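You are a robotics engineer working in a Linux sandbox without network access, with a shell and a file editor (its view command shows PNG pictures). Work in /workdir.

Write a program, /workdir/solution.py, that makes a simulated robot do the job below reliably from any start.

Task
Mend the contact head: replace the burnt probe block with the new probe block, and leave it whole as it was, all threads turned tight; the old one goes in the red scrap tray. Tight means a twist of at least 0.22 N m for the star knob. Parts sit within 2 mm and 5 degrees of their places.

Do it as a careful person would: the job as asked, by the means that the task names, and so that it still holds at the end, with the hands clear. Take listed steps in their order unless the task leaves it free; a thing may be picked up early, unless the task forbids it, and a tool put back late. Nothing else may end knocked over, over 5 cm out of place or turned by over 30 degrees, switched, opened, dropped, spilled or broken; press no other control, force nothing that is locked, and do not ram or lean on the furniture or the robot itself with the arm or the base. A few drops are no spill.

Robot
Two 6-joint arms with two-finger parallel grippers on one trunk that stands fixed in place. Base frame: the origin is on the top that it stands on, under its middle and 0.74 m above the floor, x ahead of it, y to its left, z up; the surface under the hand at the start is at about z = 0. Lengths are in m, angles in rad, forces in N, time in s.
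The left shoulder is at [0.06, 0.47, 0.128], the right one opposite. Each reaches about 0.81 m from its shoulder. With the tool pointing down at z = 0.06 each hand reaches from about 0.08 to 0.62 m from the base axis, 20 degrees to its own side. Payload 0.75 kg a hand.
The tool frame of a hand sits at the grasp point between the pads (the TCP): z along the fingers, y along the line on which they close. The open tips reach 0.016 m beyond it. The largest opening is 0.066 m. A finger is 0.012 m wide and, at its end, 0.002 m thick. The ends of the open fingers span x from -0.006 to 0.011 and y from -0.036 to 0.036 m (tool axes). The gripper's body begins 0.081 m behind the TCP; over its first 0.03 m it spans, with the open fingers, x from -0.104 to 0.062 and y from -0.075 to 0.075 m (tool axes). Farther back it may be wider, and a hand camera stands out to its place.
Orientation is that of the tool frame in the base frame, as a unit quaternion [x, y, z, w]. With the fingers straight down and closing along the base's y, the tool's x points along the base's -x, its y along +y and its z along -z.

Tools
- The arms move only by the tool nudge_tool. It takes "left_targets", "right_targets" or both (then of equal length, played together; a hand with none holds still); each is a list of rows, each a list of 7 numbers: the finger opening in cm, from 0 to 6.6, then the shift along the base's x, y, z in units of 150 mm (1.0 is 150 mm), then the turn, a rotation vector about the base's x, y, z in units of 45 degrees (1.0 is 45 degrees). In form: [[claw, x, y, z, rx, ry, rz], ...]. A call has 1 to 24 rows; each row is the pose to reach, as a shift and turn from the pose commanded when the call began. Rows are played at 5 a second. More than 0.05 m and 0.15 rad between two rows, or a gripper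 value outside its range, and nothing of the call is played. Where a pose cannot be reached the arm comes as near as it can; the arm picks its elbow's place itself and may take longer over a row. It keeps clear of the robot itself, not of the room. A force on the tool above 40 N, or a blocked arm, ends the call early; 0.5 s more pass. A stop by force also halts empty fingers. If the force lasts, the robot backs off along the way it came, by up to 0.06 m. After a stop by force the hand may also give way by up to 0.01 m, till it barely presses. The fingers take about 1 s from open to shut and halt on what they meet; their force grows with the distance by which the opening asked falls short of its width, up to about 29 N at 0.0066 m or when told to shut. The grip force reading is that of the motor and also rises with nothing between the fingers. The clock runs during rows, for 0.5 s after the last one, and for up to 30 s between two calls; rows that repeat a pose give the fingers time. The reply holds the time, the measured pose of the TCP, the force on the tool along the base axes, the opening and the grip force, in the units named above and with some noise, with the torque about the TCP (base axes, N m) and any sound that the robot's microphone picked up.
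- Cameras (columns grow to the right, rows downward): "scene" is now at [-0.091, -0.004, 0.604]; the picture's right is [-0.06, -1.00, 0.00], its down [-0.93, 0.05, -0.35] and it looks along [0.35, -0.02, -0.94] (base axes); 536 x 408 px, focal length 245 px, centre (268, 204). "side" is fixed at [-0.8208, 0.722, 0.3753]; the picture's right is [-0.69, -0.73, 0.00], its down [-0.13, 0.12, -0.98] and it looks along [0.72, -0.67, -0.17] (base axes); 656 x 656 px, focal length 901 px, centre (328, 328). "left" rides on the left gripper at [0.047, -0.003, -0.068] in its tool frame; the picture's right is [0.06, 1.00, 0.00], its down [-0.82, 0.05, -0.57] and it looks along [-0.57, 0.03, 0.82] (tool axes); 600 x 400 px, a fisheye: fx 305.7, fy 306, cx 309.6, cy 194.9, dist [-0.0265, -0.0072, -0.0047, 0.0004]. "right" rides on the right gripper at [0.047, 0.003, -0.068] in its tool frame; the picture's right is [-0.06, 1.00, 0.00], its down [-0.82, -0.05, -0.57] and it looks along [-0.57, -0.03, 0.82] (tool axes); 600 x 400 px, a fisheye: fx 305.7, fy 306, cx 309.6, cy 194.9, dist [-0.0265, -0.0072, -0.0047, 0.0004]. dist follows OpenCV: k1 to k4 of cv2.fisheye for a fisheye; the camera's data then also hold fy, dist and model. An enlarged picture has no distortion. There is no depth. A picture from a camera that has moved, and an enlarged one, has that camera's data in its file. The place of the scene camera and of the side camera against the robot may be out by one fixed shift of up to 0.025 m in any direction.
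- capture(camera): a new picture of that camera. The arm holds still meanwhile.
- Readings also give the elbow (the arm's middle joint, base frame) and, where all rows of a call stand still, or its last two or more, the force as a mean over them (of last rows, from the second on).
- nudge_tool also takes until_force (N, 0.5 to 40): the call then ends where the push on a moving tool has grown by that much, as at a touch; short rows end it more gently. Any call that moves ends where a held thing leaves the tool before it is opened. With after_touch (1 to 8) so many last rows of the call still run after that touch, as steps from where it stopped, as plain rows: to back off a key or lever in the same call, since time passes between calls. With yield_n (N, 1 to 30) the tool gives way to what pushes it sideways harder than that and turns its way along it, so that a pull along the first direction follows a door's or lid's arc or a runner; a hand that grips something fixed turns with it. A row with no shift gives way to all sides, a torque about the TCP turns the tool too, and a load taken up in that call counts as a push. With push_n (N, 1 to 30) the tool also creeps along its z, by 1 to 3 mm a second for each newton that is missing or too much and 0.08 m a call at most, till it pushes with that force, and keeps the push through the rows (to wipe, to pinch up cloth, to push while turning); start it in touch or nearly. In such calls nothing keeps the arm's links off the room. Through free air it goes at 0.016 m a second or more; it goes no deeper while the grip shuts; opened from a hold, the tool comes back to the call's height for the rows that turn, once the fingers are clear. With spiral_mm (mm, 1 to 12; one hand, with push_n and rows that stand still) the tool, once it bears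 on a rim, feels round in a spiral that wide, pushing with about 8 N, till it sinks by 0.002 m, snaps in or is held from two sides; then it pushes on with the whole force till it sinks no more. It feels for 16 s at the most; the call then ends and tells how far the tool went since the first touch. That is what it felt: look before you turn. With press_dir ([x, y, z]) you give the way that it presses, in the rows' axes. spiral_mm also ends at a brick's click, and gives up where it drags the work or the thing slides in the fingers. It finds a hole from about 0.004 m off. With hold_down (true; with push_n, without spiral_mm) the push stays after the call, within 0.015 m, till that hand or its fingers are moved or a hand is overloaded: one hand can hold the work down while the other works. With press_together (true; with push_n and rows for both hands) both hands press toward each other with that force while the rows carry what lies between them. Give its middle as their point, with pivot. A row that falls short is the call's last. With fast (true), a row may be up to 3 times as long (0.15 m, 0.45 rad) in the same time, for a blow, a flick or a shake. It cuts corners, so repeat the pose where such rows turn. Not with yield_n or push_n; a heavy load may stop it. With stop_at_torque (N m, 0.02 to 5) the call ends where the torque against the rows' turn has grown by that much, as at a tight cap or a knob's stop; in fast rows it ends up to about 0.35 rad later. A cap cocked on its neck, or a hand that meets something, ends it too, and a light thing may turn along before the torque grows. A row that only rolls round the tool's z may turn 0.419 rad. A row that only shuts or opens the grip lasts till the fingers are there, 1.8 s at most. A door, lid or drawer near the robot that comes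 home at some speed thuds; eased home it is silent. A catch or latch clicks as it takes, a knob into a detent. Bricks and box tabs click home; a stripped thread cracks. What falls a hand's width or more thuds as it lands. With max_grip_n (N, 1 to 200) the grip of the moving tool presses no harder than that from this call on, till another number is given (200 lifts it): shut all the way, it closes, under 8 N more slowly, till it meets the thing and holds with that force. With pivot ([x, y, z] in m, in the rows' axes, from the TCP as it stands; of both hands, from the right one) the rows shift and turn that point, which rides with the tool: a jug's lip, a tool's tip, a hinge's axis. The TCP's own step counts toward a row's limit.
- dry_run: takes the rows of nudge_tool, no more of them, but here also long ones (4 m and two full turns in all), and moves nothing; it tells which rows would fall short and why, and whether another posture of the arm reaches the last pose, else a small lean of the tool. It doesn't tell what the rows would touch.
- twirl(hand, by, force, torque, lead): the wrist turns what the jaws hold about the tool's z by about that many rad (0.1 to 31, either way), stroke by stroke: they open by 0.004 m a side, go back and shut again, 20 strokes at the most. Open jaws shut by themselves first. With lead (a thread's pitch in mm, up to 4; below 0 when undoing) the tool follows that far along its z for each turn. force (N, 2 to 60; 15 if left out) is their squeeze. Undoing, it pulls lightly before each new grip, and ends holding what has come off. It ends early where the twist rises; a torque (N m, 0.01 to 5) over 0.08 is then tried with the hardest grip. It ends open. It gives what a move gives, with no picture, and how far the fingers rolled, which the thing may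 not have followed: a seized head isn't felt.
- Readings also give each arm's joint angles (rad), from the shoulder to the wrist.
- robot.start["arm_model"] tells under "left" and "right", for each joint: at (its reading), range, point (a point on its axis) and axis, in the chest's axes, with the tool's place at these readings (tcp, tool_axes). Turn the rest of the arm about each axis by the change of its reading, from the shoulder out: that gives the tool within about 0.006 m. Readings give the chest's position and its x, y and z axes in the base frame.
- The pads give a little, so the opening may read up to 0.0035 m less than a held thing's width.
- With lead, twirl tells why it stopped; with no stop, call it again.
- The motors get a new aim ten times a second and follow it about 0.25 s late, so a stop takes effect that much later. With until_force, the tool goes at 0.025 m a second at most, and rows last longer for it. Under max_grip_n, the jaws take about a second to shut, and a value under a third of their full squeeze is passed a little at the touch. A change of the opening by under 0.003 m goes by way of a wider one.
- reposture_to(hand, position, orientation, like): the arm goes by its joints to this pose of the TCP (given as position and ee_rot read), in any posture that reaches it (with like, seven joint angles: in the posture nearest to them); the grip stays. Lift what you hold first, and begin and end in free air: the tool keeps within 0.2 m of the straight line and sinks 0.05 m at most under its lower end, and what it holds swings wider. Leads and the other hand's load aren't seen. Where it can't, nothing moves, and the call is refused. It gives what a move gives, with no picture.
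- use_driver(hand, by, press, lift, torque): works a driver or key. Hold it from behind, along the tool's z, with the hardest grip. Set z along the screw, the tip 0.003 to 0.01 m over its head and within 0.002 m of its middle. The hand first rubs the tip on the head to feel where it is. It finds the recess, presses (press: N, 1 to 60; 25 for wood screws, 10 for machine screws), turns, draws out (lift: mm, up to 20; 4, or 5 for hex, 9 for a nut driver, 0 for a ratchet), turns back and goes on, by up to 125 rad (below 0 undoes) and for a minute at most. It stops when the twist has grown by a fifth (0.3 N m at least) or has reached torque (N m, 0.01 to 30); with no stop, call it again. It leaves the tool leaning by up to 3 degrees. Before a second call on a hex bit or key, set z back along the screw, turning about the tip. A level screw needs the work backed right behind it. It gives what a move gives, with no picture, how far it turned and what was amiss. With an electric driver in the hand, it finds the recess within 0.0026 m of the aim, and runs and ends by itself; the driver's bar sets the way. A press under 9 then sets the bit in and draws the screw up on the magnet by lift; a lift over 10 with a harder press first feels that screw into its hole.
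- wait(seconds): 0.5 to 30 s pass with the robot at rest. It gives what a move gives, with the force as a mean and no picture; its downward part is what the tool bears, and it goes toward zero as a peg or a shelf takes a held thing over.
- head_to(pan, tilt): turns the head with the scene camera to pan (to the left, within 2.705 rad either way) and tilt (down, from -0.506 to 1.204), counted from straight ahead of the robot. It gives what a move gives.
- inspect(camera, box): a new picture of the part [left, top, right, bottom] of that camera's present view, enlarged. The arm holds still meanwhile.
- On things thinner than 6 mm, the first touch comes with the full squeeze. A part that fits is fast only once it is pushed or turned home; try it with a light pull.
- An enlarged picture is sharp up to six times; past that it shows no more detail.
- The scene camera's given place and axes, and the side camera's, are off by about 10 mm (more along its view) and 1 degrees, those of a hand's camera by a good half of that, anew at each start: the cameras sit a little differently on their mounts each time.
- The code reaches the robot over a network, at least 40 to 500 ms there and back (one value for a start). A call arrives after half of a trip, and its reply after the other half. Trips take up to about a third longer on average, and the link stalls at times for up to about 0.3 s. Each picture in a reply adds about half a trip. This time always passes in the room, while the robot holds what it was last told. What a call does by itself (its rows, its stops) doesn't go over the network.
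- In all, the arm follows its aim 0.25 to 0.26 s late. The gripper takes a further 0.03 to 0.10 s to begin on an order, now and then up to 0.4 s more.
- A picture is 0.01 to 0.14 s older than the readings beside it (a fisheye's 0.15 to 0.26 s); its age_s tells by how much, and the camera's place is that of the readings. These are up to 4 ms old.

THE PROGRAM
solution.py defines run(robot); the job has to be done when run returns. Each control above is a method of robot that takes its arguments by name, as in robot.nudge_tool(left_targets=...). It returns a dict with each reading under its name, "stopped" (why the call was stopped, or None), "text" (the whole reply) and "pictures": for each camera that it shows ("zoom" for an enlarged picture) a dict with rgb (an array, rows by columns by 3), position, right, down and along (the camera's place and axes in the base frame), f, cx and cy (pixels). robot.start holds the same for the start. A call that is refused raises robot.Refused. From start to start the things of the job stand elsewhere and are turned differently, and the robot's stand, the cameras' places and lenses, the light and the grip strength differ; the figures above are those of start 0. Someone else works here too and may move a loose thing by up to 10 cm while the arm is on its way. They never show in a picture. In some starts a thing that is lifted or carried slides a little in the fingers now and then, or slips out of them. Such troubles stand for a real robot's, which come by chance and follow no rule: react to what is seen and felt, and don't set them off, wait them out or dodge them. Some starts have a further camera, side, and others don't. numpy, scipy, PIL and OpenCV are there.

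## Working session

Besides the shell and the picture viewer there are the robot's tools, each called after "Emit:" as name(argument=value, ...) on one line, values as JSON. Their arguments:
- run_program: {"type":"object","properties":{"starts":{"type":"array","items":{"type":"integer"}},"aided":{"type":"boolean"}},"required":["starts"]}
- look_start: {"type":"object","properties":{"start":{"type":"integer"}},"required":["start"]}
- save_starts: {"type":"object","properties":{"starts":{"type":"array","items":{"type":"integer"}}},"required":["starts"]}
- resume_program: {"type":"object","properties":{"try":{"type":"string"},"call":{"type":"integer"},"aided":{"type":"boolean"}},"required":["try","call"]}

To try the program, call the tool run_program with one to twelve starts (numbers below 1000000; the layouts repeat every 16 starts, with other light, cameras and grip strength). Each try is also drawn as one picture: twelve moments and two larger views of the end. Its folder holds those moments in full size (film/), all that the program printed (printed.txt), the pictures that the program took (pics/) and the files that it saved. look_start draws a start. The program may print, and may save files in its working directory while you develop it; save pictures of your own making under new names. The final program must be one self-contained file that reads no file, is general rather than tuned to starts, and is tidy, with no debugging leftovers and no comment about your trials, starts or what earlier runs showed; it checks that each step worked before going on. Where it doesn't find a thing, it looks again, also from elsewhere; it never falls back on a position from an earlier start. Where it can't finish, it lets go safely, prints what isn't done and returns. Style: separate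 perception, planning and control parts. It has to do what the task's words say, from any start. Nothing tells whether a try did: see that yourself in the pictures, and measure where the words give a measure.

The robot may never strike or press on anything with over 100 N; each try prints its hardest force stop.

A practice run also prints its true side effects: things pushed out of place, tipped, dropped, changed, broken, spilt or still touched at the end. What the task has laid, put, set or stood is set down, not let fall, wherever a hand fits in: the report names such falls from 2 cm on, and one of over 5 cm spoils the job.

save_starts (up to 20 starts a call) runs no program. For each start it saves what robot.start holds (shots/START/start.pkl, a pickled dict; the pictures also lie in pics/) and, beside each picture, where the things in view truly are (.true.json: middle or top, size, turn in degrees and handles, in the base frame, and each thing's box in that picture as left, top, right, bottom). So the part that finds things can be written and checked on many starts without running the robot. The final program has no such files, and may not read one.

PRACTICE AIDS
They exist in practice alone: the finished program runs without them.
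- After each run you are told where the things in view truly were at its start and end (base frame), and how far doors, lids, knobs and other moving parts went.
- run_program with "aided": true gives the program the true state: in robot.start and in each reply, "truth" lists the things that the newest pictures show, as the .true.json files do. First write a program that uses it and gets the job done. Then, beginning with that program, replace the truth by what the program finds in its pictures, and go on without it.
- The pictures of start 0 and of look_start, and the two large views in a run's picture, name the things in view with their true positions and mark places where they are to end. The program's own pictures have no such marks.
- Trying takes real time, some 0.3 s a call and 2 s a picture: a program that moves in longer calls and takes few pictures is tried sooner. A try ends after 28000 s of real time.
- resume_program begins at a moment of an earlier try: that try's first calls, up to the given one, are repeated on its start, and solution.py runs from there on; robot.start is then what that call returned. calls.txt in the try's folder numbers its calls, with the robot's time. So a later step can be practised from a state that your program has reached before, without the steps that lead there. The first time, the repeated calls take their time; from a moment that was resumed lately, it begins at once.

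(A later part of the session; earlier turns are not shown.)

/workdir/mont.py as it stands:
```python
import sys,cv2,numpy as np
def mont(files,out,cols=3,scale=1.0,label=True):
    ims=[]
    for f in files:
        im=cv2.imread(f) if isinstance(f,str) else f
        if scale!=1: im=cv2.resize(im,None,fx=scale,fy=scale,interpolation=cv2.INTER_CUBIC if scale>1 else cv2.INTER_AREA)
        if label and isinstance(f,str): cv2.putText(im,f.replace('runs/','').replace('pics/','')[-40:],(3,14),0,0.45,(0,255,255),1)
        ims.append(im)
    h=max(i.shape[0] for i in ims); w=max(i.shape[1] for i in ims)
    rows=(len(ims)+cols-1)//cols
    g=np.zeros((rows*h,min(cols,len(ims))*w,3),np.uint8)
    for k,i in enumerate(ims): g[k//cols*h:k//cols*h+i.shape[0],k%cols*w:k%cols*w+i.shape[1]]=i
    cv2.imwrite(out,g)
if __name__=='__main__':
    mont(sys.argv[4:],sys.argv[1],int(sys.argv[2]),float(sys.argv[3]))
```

View /tmp/m.png

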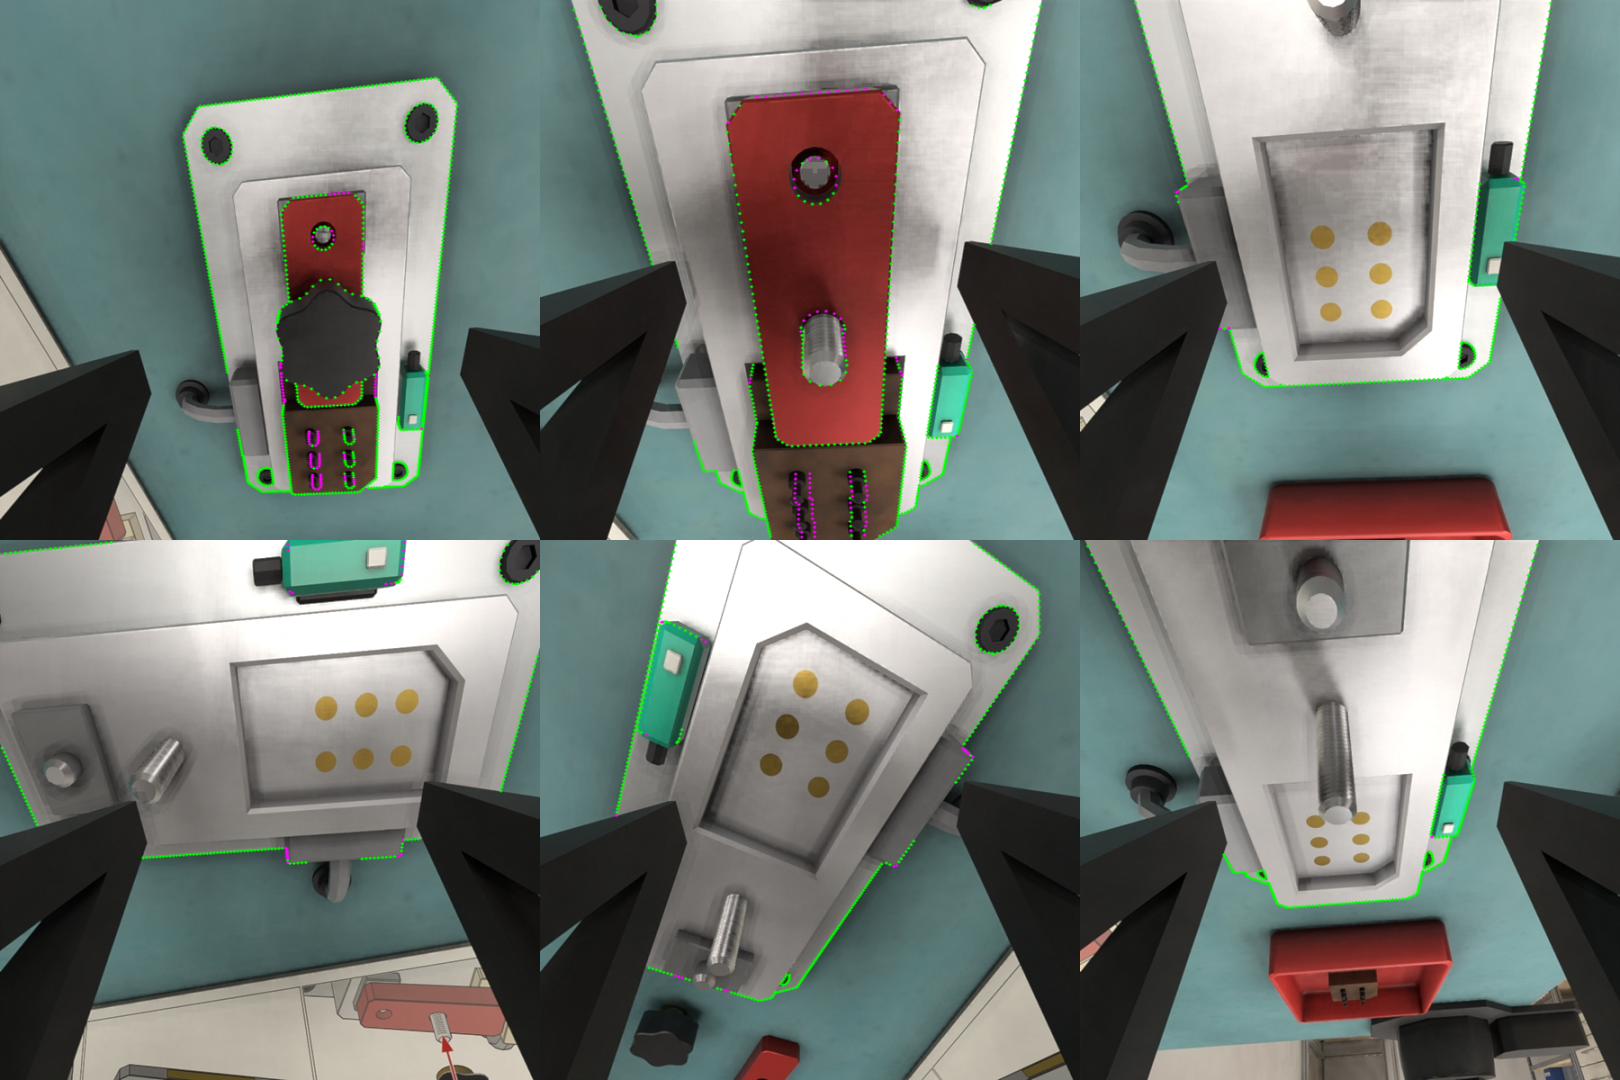

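```bash
cd /workdir && ls && wc -l src/*.py dev/*.py && ls runs
```

```text
dev
mont.py
pics
runs
shots
solution.py
src
start0
   77 src/a_geometry.py
   97 src/b_body.py
   53 src/c_shapes.py
  160 src/d_fit.py
   38 src/e_search.py
   40 dev/ba0.py
   18 dev/common.py
   44 dev/dimfit.py
   12 dev/dims1.py
   10 dev/dims2.py
   18 dev/dims3.py
   22 dev/dims4.py
   13 dev/e1.py
   22 dev/e2.py
   22 dev/e3.py
   23 dev/e4.py
   13 dev/e5.py
   10 dev/e6.py
   48 dev/e7.py
   27 dev/fing1.py
   20 dev/fr1.py
   30 dev/he1.py
   15 dev/kin.py
    1 dev/m0.py
   32 dev/shapes2.py
   23 dev/shapes_param.py
   72 dev/xhand.py
   38 dev/xlib.py
  998 total
002_start1
003_start0
004_start0
005_start0
005_start13
005_start4
006_start0
006_start5
007_start0
008_start0
009_start0
```

```bash
cd /workdir && cat src/a_geometry.py src/b_body.py src/c_shapes.py
```

```text
"""Mend the contact head: exchange its burnt probe block for the new one.

The parts are found by fitting their known shapes to camera pictures. Every grasp and
every insertion is steered by what the hand's own camera sees of the fingers, the held
part and the goal, because the arm's readings are only good to some millimetres.

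Sections: geometry, shapes, perception, control, planning. Metres and radians throughout.
"""
import cv2
import numpy as np
from scipy.spatial import ConvexHull
from scipy.spatial.transform import Rotation

MM = 0.001
DEG = np.pi / 180


# ======================================================================================
# Geometry
# ======================================================================================

def pose(position=(0, 0, 0), rotation=None):
    """A rigid transform as a 4 x 4 matrix."""
    result = np.eye(4)
    result[:3, 3] = position
    if rotation is not None:
        result[:3, :3] = rotation
    return result


def turn(vector):
    return Rotation.from_rotvec(np.asarray(vector, float)).as_matrix()


def turn_vector(rotation):
    return Rotation.from_matrix(rotation[:3, :3]).as_rotvec()


def upright(position, yaw=0.0):
    return pose(position, turn([0, 0, yaw]))


def inverse(transform):
    back = transform[:3, :3].T
    return pose(-back @ transform[:3, 3], back)


def apply(transform, points):
    return np.asarray(points, float) @ transform[:3, :3].T + transform[:3, 3]


def stepped(transform, step):
    """The transform shifted and turned by a 6-vector in its own axes."""
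    return transform @ pose(step[:3], turn(step[3:]))


def step_between(first, second):
    """The 6-vector, in the axes of `first`, that leads to `second`."""
    change = inverse(first) @ second
    return np.r_[change[:3, 3], turn_vector(change)]


def yaw_of(transform):
    return np.arctan2(transform[1, 0] - transform[0, 1], transform[0, 0] + transform[1, 1])


def tilt_of(transform):
    return np.arccos(np.clip(transform[2, 2], -1, 1))


def wrapped(angle, period=2 * np.pi):
    return (angle + period / 2) % period - period / 2


def norm(vector):
    return float(np.linalg.norm(vector))


# ======================================================================================
# Shapes
# ======================================================================================

COLOURS = {
    'bench': (95, 135, 135), 'metal': (195, 193, 193), 'black': (42, 42, 42),
    'red': (150, 40, 38), 'burnt': (75, 52, 36), 'cream': (210, 195, 155),
    'gold': (140, 110, 45), 'green': (70, 190, 155), 'grey': (120, 120, 122),
    'yellow': (205, 170, 80), 'hidden': (42, 42, 42),
}
STUFFS = list(COLOURS)
BENCH, HIDDEN = STUFFS.index('bench'), STUFFS.index('hidden')


class Solid:
    """A convex piece of a body, or a convex hollow cut out of it."""

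    def __init__(self, corners, stuff, hollow=False, tracked=True):
        self.corners = np.asarray(corners, float)
        self.stuff, self.hollow, self.tracked = STUFFS.index(stuff), hollow, tracked
        hull = ConvexHull(self.corners)
        _, first, face = np.unique(hull.equations.round(6) + 0.0, axis=0,
                                   return_index=True, return_inverse=True)
        self.planes = hull.equations[first]
        face = face.ravel()
        edges = {}
        for index, (corner_ids, neighbours) in enumerate(zip(hull.simplices, hull.neighbors)):
            for k, other in enumerate(neighbours):
                if hull.equations[index, :3] @ hull.equations[other, :3] < 0.9999:
                    edges[tuple(sorted(np.delete(corner_ids, k)))] = (face[index], face[other])
        self.edges = sorted(edges.items())

    def samples(self, spacing):
        """Rows of point, direction and the normals of both faces along all edges."""
        rows = []
        for (a, b), (left, right) in self.edges:
            span = self.corners[b] - self.corners[a]
            count = max(1, round(norm(span) / spacing))
            for k in range(count):
                rows.append(np.r_[self.corners[a] + span * (k + 0.5) / count, span / norm(span),
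                                  self.planes[left, :3], self.planes[right, :3], self.hollow])
        return rows


class Body:
    """A rigid thing made of solids, with points along its edges for fitting."""

    def __init__(self, solids, spacing=1.5 * MM):
        self.solids = [s for s in solids if not s.hollow]
        self.hollows = [s for s in solids if s.hollow]
        self.corners = np.vstack([s.corners for s in self.solids])
        rows = np.array([row for s in solids if s.tracked for row in s.samples(spacing)])
        rows = rows.reshape(-1, 13)
        self.points, self.directions, self.left, self.right = np.split(rows[:, :12], 4, axis=1)
        self.on_hollow = rows[:, 12] > 0

    @staticmethod
    def _spans(solids, eye, rays):
        """For each ray and solid, where the ray enters and leaves."""
        planes = np.vstack([s.planes for s in solids]).astype(np.float32)
        starts = np.cumsum([0] + [len(s.planes) for s in solids[:-1]])
        slope = planes[:, :3] @ rays.T.astype(np.float32)
        slope[slope == 0] = 1e-12
        reach = -(planes[:, :3] @ eye + planes[:, 3]).astype(np.float32)[:, None] / slope
        enter = np.maximum.reduceat(np.where(slope < 0, reach, -np.inf), starts)
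        leave = np.minimum.reduceat(np.where(slope > 0, reach, np.inf), starts)
        return enter, leave

    def cast(self, eye, rays):
        """Depth and stuff of what the rays hit first; a miss has infinite depth."""
        enter, leave = self._spans(self.solids, eye, rays)
        if self.hollows:
            for start, end in zip(*self._spans(self.hollows, eye, rays)):
                enter = np.where((enter > start) & (enter < end), end, enter)
        depth = np.where((enter < leave) & (enter > 0), enter, np.inf)
        stuffs = np.array([s.stuff for s in self.solids])
        return depth.min(0), stuffs[depth.argmin(0)]


def prism(outline, bottom, top, stuff, **options):
    """An outline, raised from bottom to top; all in millimetres."""
    return Solid([(x * MM, y * MM, z * MM) for z in (bottom, top) for x, y in outline],
                 stuff, **options)


def oblong(x0, x1, y0, y1, bevel=0.0):
    if not bevel:
        return [(x0, y0), (x1, y0), (x1, y1), (x0, y1)]
    return [(x0 + bevel, y0), (x1 - bevel, y0), (x1, y0 + bevel), (x1, y1 - bevel),
            (x1 - bevel, y1), (x0 + bevel, y1), (x0, y1 - bevel), (x0, y0 + bevel)]


def disc(x, y, radius, sides=12):
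    angles = np.arange(sides) * 2 * np.pi / sides
    return list(zip(x + radius * np.cos(angles), y + radius * np.sin(angles)))


# All parts are drawn in the head's frame, seated: the origin lies on the bench under the
# stud, y points from the stud to the probe block and z up.

def block_outline(y0, grown=0.0):
    x, y0, y1 = 20 + grown, y0 - grown, 82 + grown
    return [(-x + 1, y0), (x - 1, y0), (x, y0 + 1), (x, y1 - 1), (x - 1, y1),
            (-x + 8, y1), (-x, y1 - 8), (-x, y0 + 1)]


def make_head():
    solids = [prism(oblong(-51.64, 51.64, -70.57, 118.54, 7.84), 0, 12.72, 'metal'),
              prism(oblong(-30, 30, -45, 95, 4), 12.72, 43.82, 'metal'),
              prism(oblong(-50, -30, 22, 68), 13, 30, 'hidden', tracked=False),
              prism(oblong(30, 50, 28, 75), 0, 36, 'hidden', tracked=False),
              prism(oblong(40, 85, 42, 62), 0, 32, 'hidden', tracked=False)]
    solids += [prism(disc(x, y, 5.89), 12, 14.71, 'black') for x in (-39, 39) for y in (-58, 106)]
    return Body(solids)


def make_block(stuff):
    return Body([prism(block_outline(22), 34, 48, stuff), prism(block_outline(36), 48, 58.8, stuff)])


def make_bar():
    return Body([prism(oblong(-13, 13, -40, 34, 3.1), 48, 60, 'red')])


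def make_knob():
    angles = np.arange(37) * 2 * np.pi / 36
    radii = 16.35 - 1.65 * np.cos(6 * angles)
    rim = np.c_[radii * np.cos(angles), radii * np.sin(angles)]
    return Body([prism([(0, 0), rim[k], rim[k + 1]], 69.7, 84.8, 'black') for k in range(36)], 1.5 * MM)


def make_finger(side):
    """A finger in the tool's frame, its pad in the plane y = 0."""
    tip = [(x, side * y, 16) for x in (-1.0, 8.9) for y in (-0.2, 1.4)]
    waist = [(x, side * y, -14) for x in (-11.7, 14.7) for y in (2.85, 15.3)]
    root = [(x, side * y, -60) for x in (-28, 27) for y in (5, 40)]
    return Body([Solid(np.array(tip + waist) * MM, 'black'),
                 Solid(np.array(waist + root) * MM, 'hidden', tracked=False)], 0.8 * MM)


HEAD, BAR, KNOB = make_head(), make_bar(), make_knob()
BURNT, NEW = make_block('burnt'), make_block('cream')
FINGERS = {side: make_finger(side) for side in (-1, 1)}
SEATED = np.eye(4)


def fingers_at(opening):
    return [(body, pose((0, side * opening / 2, 0))) for side, body in FINGERS.items()]
```

```bash
cd /workdir && cat src/d_fit.py src/e_search.py
```

```text
# ======================================================================================
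# Perception: fitting shapes to a picture
# ======================================================================================

class Picture:
    """A picture without distortion. `pose` is where the readings put its camera."""

    def __init__(self, data):
        self.rgb = np.asarray(data['rgb'])
        self.smooth = cv2.GaussianBlur(self.rgb.astype(np.float32), (0, 0), 0.7)
        self.focal = float(data['f'])
        self.centre = np.array([data['cx'], data['cy']], float) - 0.5
        axes = np.array([data['right'], data['down'], data['along']], float).T
        self.pose = pose(data['position'], Rotation.from_matrix(axes).as_matrix())

    def project(self, points):
        points = np.asarray(points, float)
        return self.focal * points[..., :2] / np.maximum(points[..., 2:], 1e-3) + self.centre

    def rays(self, pixels):
        flat = (np.asarray(pixels, float) - self.centre) / self.focal
        return np.concatenate([flat, np.ones_like(flat[..., :1])], axis=-1)

    def holds(self, pixels, margin=2):
        size = np.array(self.rgb.shape[1::-1])
        return np.all((pixels >= margin) & (pixels <= size - 1 - margin), axis=-1)

    def colours(self, pixels):
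        """The colours at a two-dimensional array of pixels."""
        return cv2.remap(self.smooth, pixels.astype(np.float32), None, cv2.INTER_LINEAR,
                         borderMode=cv2.BORDER_REPLICATE)


def cast_into(scene, rays):
    """Depth and stuff along camera rays; `scene` lists (body, pose in the camera's frame)."""
    depth, stuff = np.full(len(rays), np.inf), np.full(len(rays), BENCH)
    for body, placed in scene:
        back = inverse(placed)
        body_depth, body_stuff = body.cast(back[:3, 3], rays @ back[:3, :3].T)
        nearer = body_depth < depth
        depth[nearer], stuff[nearer] = body_depth[nearer], body_stuff[nearer]
    return depth, stuff


def tones(colours):
    """Brightness and two hues on a log scale: their steps don't depend on the light."""
    red, green, blue = np.moveaxis(np.log(np.asarray(colours, np.float32) + 12), -1, 0)
    return np.stack([0.2 * (red + green + blue), 1.3 * (red - green),
                     0.75 * (red + green) - 1.5 * blue], axis=-1)


STUFF_TONES = tones(list(COLOURS.values()))


class Outline:
    """The visible points of some bodies at which one stuff borders on another.

    `members` lists (body, pose in the group's frame), `placed` is the group's pose in
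    the camera's frame and `others` lists what else is in view.
    """

    def __init__(self, picture, members, placed, others=()):
        self.picture = picture
        eye = inverse(placed)[:3, 3]
        points, directions = [], []
        for body, inner in members:
            sight = body.points - apply(inverse(inner), eye)
            rim = ((sight * body.left).sum(1) > 0) != ((sight * body.right).sum(1) > 0)
            keep = rim | body.on_hollow
            points.append(apply(inner, body.points[keep]))
            directions.append(body.directions[keep] @ inner[:3, :3].T)
        points, directions = np.vstack(points), np.vstack(directions)
        seen = apply(placed, points)
        pixels = picture.project(seen)
        along = picture.project(apply(placed, points + 0.1 * MM * directions)) - pixels
        length = np.linalg.norm(along, axis=1)
        keep = picture.holds(pixels) & (seen[:, 2] > 0.02)
        keep &= length > 0.025 * MM * picture.focal / np.maximum(seen[:, 2], 0.02)
        points, seen, pixels = points[keep], seen[keep], pixels[keep]
        normals = along[keep] @ [[0, 1], [-1, 0]] / length[keep, None]

        scene = [(body, placed @ inner) for body, inner in members] + list(others)
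        sides = np.vstack([pixels + k * normals for k in (-2, 2, 0)])
        depth, stuff = (a.reshape(3, -1) for a in cast_into(scene, picture.rays(sides)))
        contrast = STUFF_TONES[stuff[1]] - STUFF_TONES[stuff[0]]
        strength = np.linalg.norm(contrast, axis=1)
        keep = (depth[2] > seen[:, 2] - 0.8 * MM) & (strength > 0.3) & (stuff != HIDDEN).all(0)
        self.points, self.normals = points[keep], normals[keep]
        self.stuffs = stuff[:2, keep].T
        self.contrast, self.strength = contrast[keep] / strength[keep, None], strength[keep]

    def pixels(self, placed):
        return self.picture.project(apply(placed, self.points))

    def slopes(self, placed):
        """How far each point moves across its edge, in pixels, for a step of the pose."""
        seen = apply(placed, self.points)
        flat = (self.normals * seen[:, :2]).sum(1) / seen[:, 2]
        across = np.c_[self.normals, -flat] * (self.picture.focal / seen[:, 2:])
        across = across @ placed[:3, :3]
        return np.c_[across, np.cross(self.points, across)]

    def profiles(self, placed, reach):
        """Across each point, within `reach` pixels: the colours, and how like its edge they are."""
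        offsets = np.arange(-reach - 3, reach + 4)
        line = self.pixels(placed)[:, None] + offsets[None, :, None] * self.normals[:, None]
        along = (self.normals @ [[0, 1], [-1, 0]])[:, None]
        colours = sum(self.picture.colours(line + k * along) for k in (-1, 0, 1)) / 3
        tone = tones(colours)
        change = (tone[:, 4:] + tone[:, 3:-1] - tone[:, 1:-3] - tone[:, :-4]) / 2
        size = (change * self.contrast[:, None]).sum(2)
        agreement = np.clip(size / (np.linalg.norm(change, axis=2) + 1e-6), 0, 1)
        likeness = np.maximum(size, 0) * agreement / np.minimum(self.strength, 0.8)[:, None]
        return colours, likeness[:, 1:-1] * self.picture.holds(line[:, 3:-3], 0)

    def find(self, placed, reach):
        """The offset in pixels from each point to its edge in the picture, and a weight."""
        colours, likeness = self.profiles(placed, reach)
        rows = np.arange(len(likeness))
        nearness = 1 - 0.5 * (np.arange(-reach, reach + 1) / (reach + 1)) ** 2
        best = (likeness * nearness).argmax(1)
        window = colours[rows[:, None], best[:, None] + np.arange(7)]
        jump = window[:, 5:].mean(1) - window[:, :2].mean(1)
        rise = np.maximum((np.diff(window, axis=1) * jump[:, None]).sum(2), 0) ** 2 + 1e-9
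        offset = best - reach + (rise * (np.arange(6) - 2.5)).sum(1) / rise.sum(1)
        return offset, np.clip((likeness[rows, best] - 0.08) / 0.3, 0, 1)


class Fit:
    """A fitted pose in the camera's frame, with the share of edge points that agree."""

    def __init__(self, placed, share=0.0, count=0, information=None):
        self.placed, self.share, self.count = placed, share, count
        self.information = np.zeros((6, 6)) if information is None else information


def fit_shape(picture, members, guess, spread, others=(), reaches=(16, 10, 6, 3, 3), start=None):
    """Moves a group of bodies from `guess` onto the picture's edges.

    `spread` holds the six standard deviations of the guess, in the group's axes.
    """
    placed = guess if start is None else start
    prior = np.diag(1 / np.asarray(spread, float) ** 2)
    for reach in reaches:
        outline = Outline(picture, members, placed, others)
        if len(outline.points) < 12:
            return Fit(placed)
        offset, trust = outline.find(placed, reach)
        slopes, pull = outline.slopes(placed), step_between(placed, guess)
        step = np.zeros(6)
        for width in reach * np.geomspace(1.5, 0.4, 6):
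            weight = trust * np.maximum(1 - ((offset - slopes @ step) / width) ** 2, 0) ** 2
            weight = weight / (0.6 * reach) ** 2
            information = slopes.T @ (slopes * weight[:, None])
            step = np.linalg.solve(information + prior, slopes.T @ (weight * offset) + prior @ pull)
        placed = stepped(placed, step)
    agree = (np.abs(offset - slopes @ step) < 1.5) & (trust > 0.2)
    return Fit(placed, agree.mean(), int(agree.sum()), information)


def search_shape(picture, members, guesses, shifts, blur, others=(), keep=3):
    """The best of all guesses, each moved by all shifts (vectors in the camera's frame).

    Edges count up to about `blur` (metres) from where they belong. Gives (score, pose)
    pairs, at most one for each guess and neighbourhood, the best first.
    """
    distance = max(np.mean([guess[2, 3] for guess in guesses]), 0.05)
    reach = max(blur * picture.focal / distance, 1.5)
    tone = cv2.GaussianBlur(tones(picture.smooth), (0, 0), reach / 2)
    size = np.array(tone.shape[1::-1])
    found = []
    for guess in guesses:
        outline = Outline(picture, members, guess, others)
        if len(outline.points) < 12:
            continue
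        some = slice(None, None, max(1, len(outline.points) // 110))
        pixels = picture.project(apply(guess, outline.points[some])[None] + shifts[:, None])
        sides = [np.clip(pixels + k * reach * outline.normals[some], 0, size - 1).round().astype(int)
                 for k in (-1, 1)]
        change = tone[sides[1][..., 1], sides[1][..., 0]] - tone[sides[0][..., 1], sides[0][..., 0]]
        amount = np.maximum((change * outline.contrast[some]).sum(2), 0)
        agreement = amount / (np.linalg.norm(change, axis=2) + 1e-6)
        likeness = np.minimum(amount / outline.strength[some], 1) * agreement ** 2
        scores = (likeness * picture.holds(pixels, 0)).mean(1)
        for _ in range(keep):
            best = scores.argmax()
            found.append((scores[best], pose(shifts[best]) @ guess))
            scores[np.linalg.norm(shifts - shifts[best], axis=1) < 3 * blur] = 0
    return sorted(found, key=lambda pair: -pair[0])[:keep]


def grid(axes, reaches, step):
    """Points on a lattice along the given axes (columns), out to `reaches` along each."""
    counts = [int(reach / step + 1e-9) for reach in reaches]
    steps = np.meshgrid(*(np.arange(-count, count + 1) * step for count in counts))
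    return np.stack([s.ravel() for s in steps], axis=1) @ axes[:3, :len(reaches)].T
```

```bash
cd /workdir && cat dev/xhand.py dev/common.py dev/shapes2.py dev/mk.sh dev/e7.py
```

```text
import pickle
np.set_printoptions(precision=4,suppress=True,linewidth=170)
LOGF=open('log.txt','w')
def log(*a): print(*a,file=LOGF,flush=True)
def fmt(T): return '%s %s'%((T[:3,3]*1e3).round(1),np.degrees(turn_vector(T)).round(1))
DOWN=np.diag([-1.,1,-1])
def tool(p,yaw,pitch=0): return pose(p,turn([0,0,yaw*DEG])@turn([0,pitch*DEG,0])@DOWN)
def thing(r,n):
    for t in r.get('truth',[]):
        if t['name']==n: return t
class H:
    def __init__(s,robot,side,origin):
        s.r=robot;s.side=side;s.last=robot.start;s.claw=6.6;s.dp=-np.array(origin);s.dR=np.eye(3);s.mount=None;s.n=0;s.rec=[]
    def read(s): return pose(s.last[s.side+'_position'],Rotation.from_quat(s.last[s.side+'_ee_rot']).as_matrix())
    def true(s):
        T=s.read(); return pose(T[:3,3]+s.dp,s.dR@T[:3,:3])
    def w(s): return s.last[s.side+'_gripper_width']
    def call(s,name,**k):
        r=getattr(s.r,name)(**k)
        if s.side+'_position' in r: s.last=r
        return r
    def show(s,tag=''):
        T=s.true(); l=s.last; h=s.side
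        log(tag,fmt(T@pose(rotation=DOWN)),'F',l[h+'_ft_force'],'T',l[h+'_wrist_torque'],'w',s.w(),l[h+'_grasp_force'],'t',l['time'],l['stopped'],[x for x in l['text'].split('\n') if not x.startswith(('left','right','chest','head','time'))])
    def truth(s,*names):
        for n in names:
            t=thing(s.last,n); log('    truth',n,t and (t['centre'],t['yaw'],t['tilt']))
    def shift(s,d,w=(0,0,0),step=0.03,astep=0.12,hold=0,claw=None,**k):
        d=np.array(d,float); w=np.array(w,float)
        if claw is not None: s.claw=claw
        n=max(1,int(np.ceil(max(norm(d)/step,norm(w)/astep))))
        while n>24-hold:
            m=20; s.shift(d*m/n,w*m/n,step*1.001,astep*1.001,**k); d=d*(n-m)/n; w=w*(n-m)/n; n-=m
        rows=[[s.claw,*(d*min(i,n)/n/0.15),*(w*min(i,n)/n/(np.pi/4))] for i in range(1,n+1+hold)]
        return s.call('nudge_tool',**{s.side+'_targets':np.array(rows).tolist()},**k)
    def err(s,G):
        T=s.true(); return G[:3,3]-T[:3,3],turn_vector(G[:3,:3]@T[:3,:3].T)
    def go(s,G,it=1,**k):
        for i in range(it):
            d,w=s.err(G); s.shift(d,w,**k)
    def trim(s,G,tol=0.0004,it=5):
        for i in range(it):
            d,w=s.err(G); log('   trim',(d*1e3).round(1),np.degrees(w).round(1))
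            if norm(d[:2])<tol: break
            d[2]=0; z=s.read()[:3,2]; s.shift(d,np.cross(z,d)/0.2)
    def look(s,box=(155,0,465,310)):
        r=s.call('inspect',camera=s.side,box=list(box)); s.last={**s.last,'truth':r.get('truth',[])}; s.n+=1
        return Picture(r['pictures']['zoom'])
    def calib(s):
        pic=s.look((150,40,470,360)); G=inverse(pic.pose)@s.read(); M=fingers_at(s.w())
        c=search_shape(pic,M,[G@pose((0,0,z*MM)) for z in(-8,-4,0,4,8)],grid(G,(.015,.015),.0015),0.0015)
        f=max((fit_shape(pic,M,G,[.007]*3+[.01]*3,start=T,reaches=(12,8,5,3,3)) for _,T in c),key=lambda f:f.count)
        s.mount=inverse(f.placed); log('calib',round(f.share,2),fmt(inverse(G)@f.placed))
    def fingers(s): return [(b,inverse(s.mount)@T) for b,T in fingers_at(s.w())]
    def see(s,M,wide=False,others=(),box=(155,0,465,310)):
        pic=s.look(box); G=inverse(s.true()@s.mount); O=s.fingers()+list(others)
        if wide:
            c=search_shape(pic,M,[G@upright((0,0,0),a*DEG) for a in(-4,0,4)],grid(G,(.033,.033),.003),0.003,O)
            f=max((fit_shape(pic,M,T,[.01]*3+[.1]*3,O,reaches=(14,8,5,3,3)) for _,T in c),key=lambda f:f.count)
        else: f=fit_shape(pic,M,G,[.003]*3+[.02]*3,O,reaches=(10,6,4,3))
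        T=inverse(f.placed)@inverse(s.mount); log('see',round(f.share,2),f.count,'change',fmt(inverse(s.true())@T))
        R=s.read(); s.dp=T[:3,3]-R[:3,3]; s.dR=T[:3,:3]@R[:3,:3].T
        s.rec.append(dict(n=s.n,placed=f.placed,mount=s.mount,w=s.w(),cam=pic.pose)); pickle.dump(s.rec,open(s.side+'_rec.pkl','wb'))
        return pic
def origin(robot):
    k=thing(robot.start,'star knob')['centre']; return np.array([k[0],k[1],0])
FULL=[(HEAD,SEATED),(BAR,SEATED),(BURNT,SEATED),(KNOB,SEATED)]
def find_knob(h,pic,W,M=()):
    C=inverse(h.true()@h.mount); O=h.fingers()+[(b,C@T) for b,T in M]; K=[(KNOB,SEATED)]
    c=search_shape(pic,K,[C@W@upright((0,0,0),a*DEG) for a in range(0,60,10)],grid(C,(.012,.012),.0015),0.0015,O)
    f=max((fit_shape(pic,K,T,[.01,.01,.005,.01,.01,.3],O,reaches=(10,6,4,3)) for _,T in c),key=lambda f:f.count)
    T=inverse(C)@f.placed; log('knob',round(f.share,2),fmt(T)); return T
import json,glob,pickle,sys,time
for f in sorted(glob.glob('/workdir/src/*.py')): exec(compile(open(f).read(),f,'exec'))
np.set_printoptions(precision=4,suppress=True,linewidth=170)
sys.path.insert(0,'/workdir')
from mont import mont
def load(path):
    path=path[:-4] if path.endswith('.png') else path
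    d=json.load(open(path+'.json')); d['rgb']=cv2.imread(path+'.png')[:,:,::-1].copy(); return Picture(d)
def draw(pic,members,placed,others=(),im=None,scale=1):
    if im is None: im=cv2.resize(pic.rgb[:,:,::-1].copy(),None,fx=scale,fy=scale,interpolation=cv2.INTER_CUBIC)
    o=Outline(pic,members,placed,others)
    if len(o.points)==0: return im
    off,tr=o.find(placed,3)
    for p,a,t in zip(o.pixels(placed),off,tr):
        q=((p+0.5)*scale-0.5)*16
        cv2.circle(im,(int(q[0]),int(q[1])),16,(0,255,0) if abs(a)<1.5 and t>0.2 else (255,0,255),-1,cv2.LINE_AA,4)
    return im
def fmt(T): return '%s %s'%((T[:3,3]*1e3).round(1),np.degrees(turn_vector(T)).round(2))
HP=dict(pw=51.64,py0=-70.57,py1=118.54,pb=7.84,pz=12.72,sx=39.04,sy0=-58.03,sy1=106.01,sr=5.89,sz=14.71,hw=30,hy0=-45,hy1=95,hb=4,hz=44,
  gx0=-47,gx1=-34,gy0=37,gy1=68,gz0=17,gz1=28,gb=2.5,dx=8,dy0=48,dy1=72,dr=3,dz=34,cx1=46,cy0=31,cy1=73,cz=34,str=4,stz=74,stc=1.3,
  bw=13,by0=-40,by1=34,bb=3.1,bhy=-28,bhr=4.5,bhr0=4.5,bz0=48,bz1=60,
  kw=20,ky0=22,ky1=82,kys=36,kc=8,kb=1,kzs=48,kzt=58.8,px=8,py=48,pyy=72,pr=2.3,pzt=66,
  r0=16.35,r1=1.65,nz0=69.7,nz1=84.8,kph=30.)
def head_p(p):
    pl=oblong(-p['pw'],p['pw'],p['py0'],p['py1'],p['pb'])
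    S=[prism(pl,p['pz']-0.3,p['pz'],'metal'),
       prism(oblong(-p['hw'],p['hw'],p['hy0'],p['hy1'],p['hb']),p['pz'],p['hz'],'metal'),
       prism([(-21,21),(21,21),(21,83),(-13,83),(-21,75)],p['dz'],50,'metal',hollow=True,tracked=False)]
    for x in(-1,1):
        for y in(p['sy0'],p['sy1']): S.append(prism(disc(x*p['sx'],y,p['sr']),p['pz']-.2,p['sz'],'black'))
        for y in np.linspace(p['dy0'],p['dy1'],3): S.append(prism(disc(x*p['dx'],y,p['dr']),p['dz']-1,p['dz']+.2,'yellow'))
    S.append(Solid(np.array([(x,y,z) for y in(p['gy0'],p['gy1']) for x,z in oblong(p['gx0'],p['gx1'],p['gz0'],p['gz1'],p['gb'])])*MM,'green'))
    S.append(prism(oblong(-49,-32,40,65),12,17,'hidden',tracked=False))
    S.append(prism(oblong(-44,-37,28,37),19,26,'hidden',tracked=False))
    S.append(prism(oblong(30,p['cx1'],p['cy0'],p['cy1']),13,p['cz'],'grey'))
    S.append(prism(oblong(44,82,43,61),0,31,'hidden',tracked=False))
    S.append(Solid(np.array([(x,y,z) for r,z in((p['str'],44),(p['str'],p['stz']-p['stc']),(p['str']-p['stc'],p['stz'])) for x,y in disc(0,0,r)])*MM,'grey'))
    S.append(prism(disc(0,-28,4),44,57,'hidden',tracked=False))
    return Body(S)
def bar_p(p):
    return Body([prism(oblong(-p['bw'],p['bw'],p['by0'],p['by1'],p['bb']),p['bz0'],p['bz1'],'red'),
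      prism(disc(0,0,p['bhr0'],16),p['bz1']-.2,p['bz1']+.05,'black'),prism(disc(0,p['bhy'],p['bhr'],16),p['bz1']-.2,p['bz1']+.05,'black')])
def block_p(p,st='burnt',pin='black'):
    w,b,c=p['kw'],p['kb'],p['kc']
    def ol(y0): return [(-w+b,y0),(w-b,y0),(w,y0+b),(w,p['ky1']-b),(w-b,p['ky1']),(-w+c,p['ky1']),(-w,p['ky1']-c),(-w,y0+b)]
    return Body([prism(ol(p['ky0']),34,p['kzs'],st),prism(ol(p['kys']),p['kzs'],p['kzt'],st)]+[prism(disc(s*p['px'],y,p['pr'],8),p['kzt']-1,p['pzt'],pin) for s in(-1,1) for y in np.linspace(p['py'],p['pyy'],3)])
def knob_p(p):
    a=np.arange(37)*2*np.pi/36; r=p['r0']+p['r1']*np.cos(6*a); a=a+p['kph']*DEG
    P=np.c_[r*np.cos(a),r*np.sin(a)]
    return Body([prism([(0,0),P[i],P[i+1]],p['nz0'],p['nz1'],'black') for i in range(36)],spacing=0.003)
#!/bin/sh
cat "$@" > /workdir/solution.py
def run(robot):
    o=np.array([0.18,-0.074,0]); R=H(robot,'right',o); R.mount=MOUNT0
    R.call('wait',seconds=0.5); R.dp=R.dp+[-0.003,-0.003,-0.002]; R.dR=turn(np.array([-2.0,1.5,-1])*DEG)
    R.claw=6.0
    R.go(tool((0,0,0.115),90)); pic=R.see(FULL[:3],True)
    K=find_knob(R,pic,pose((0,0,0.007)),FULL[:3]); yaw=90+wrapped(yaw_of(K)/DEG,60)
    G=tool((0,0,0.094),yaw)
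    R.go(G,it=3,step=0.01); R.see(FULL[:3]); R.go(G,it=2); R.show('at')
    R.shift((0,0,0),claw=0); R.show('shut')
    for i in range(3):
        R.shift((0,0,0.005)); R.show('lift'); R.truth('star knob')
    R.shift((0,0,0.02)); R.look(); R.truth('star knob')
    for i in range(2): R.go(tool((0.0,-0.13,0.13),90))
    R.go(tool((0.0,-0.13,0.045),90),it=2); R.look(); R.truth('star knob')
    for i in range(8):
        R.shift((0,0,-0.003)); R.show('down'); R.truth('star knob')
        if thing(R.last,'star knob')['centre'][2]<0.0135 and i>5: break
    R.shift((0,0,0),claw=6); R.shift((0,0,0.04)); R.look();  R.truth('star knob')
    R.go(tool((0.0,-0.13,0.04),90,-35)); R.look((210,50,410,250))
    R.go(tool((0.0,-0.1,0.13),90))
    R.go(tool((0.0,0.0,0.10),90),it=2); R.see(FULL[:3])
    G=tool((0,-0.003,0.067),90); R.go(G,it=3,step=0.01); R.see(FULL[:3]); R.go(G,it=2); R.show('at bar')
    R.shift((0,0,0),claw=0); R.show('shut'); R.look()
    for i in range(5):
        R.shift((0,0,0.006)); R.show('lift'); R.truth('clamp bar')
    R.look()
    R.go(tool((0.0,-0.003,0.13),90)); R.go(tool((0.07,-0.16,0.13),90)); R.go(tool((0.07,-0.16,0.035),90),it=2)
    for i in range(7):
        R.shift((0,0,-0.003)); R.show('down'); R.truth('clamp bar')
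    R.shift((0,0,0),claw=6); R.shift((0,0,0.04)); R.look();  R.truth('clamp bar')
    R.go(tool((0.05,-0.13,0.15),90)); R.go(tool((0.0,0.0,0.10),90),it=2); R.look()
    R.go(tool((0.0,0.0,0.10),20)); R.look()
    R.go(tool((0.0,-0.2,0.2),90))
    L=H(robot,'left',o); L.last=R.last
    L.go(tool((0.04,0.3,0.12),-90)); L.calib()
    L.go(tool((0.0,0.05,0.14),-90),it=2); M=[(HEAD,SEATED),(BURNT,SEATED)]; L.see(M,True)
    L.go(tool((0.0,0.056,0.10),-90),it=2); L.see(M)
    G=tool((0,0.056,0.064),-90); L.go(G,it=3,step=0.01); L.see(M); L.go(G,it=2); L.show('at block')
    L.shift((0,0,0),claw=0); L.show('shut'); L.look()
    for i in range(5):
        L.shift((0,0,0.006)); L.show('lift'); L.truth('burnt probe block')
    L.go(tool((0.0,0.056,0.12),-90)); L.go(tool((0.0,0.274,0.12),-90)); L.go(tool((0.0,0.274,0.05),-90),it=2); L.look()
    for i in range(7):
        L.shift((0,0,-0.003)); L.show('down'); L.truth('burnt probe block')
    L.shift((0,0,0),claw=6); L.shift((0,0,0.04)); L.look(); L.shift((0,0.05,0.12))
    R.last=L.last
    for p,y,pi in[((0,0.02,0.11),90,0),((0,0.05,0.08),90,0),((0,0.0,0.09),45,0),((0.01,0.03,0.10),0,0),((0.01,0.05,0.09),-60,0),((0.0,0.0,0.09),90,-25),((0.0,0.0,0.1),130,-10)]:
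        R.go(tool(p,y,pi),it=2); R.see([(HEAD,SEATED)],True)
```

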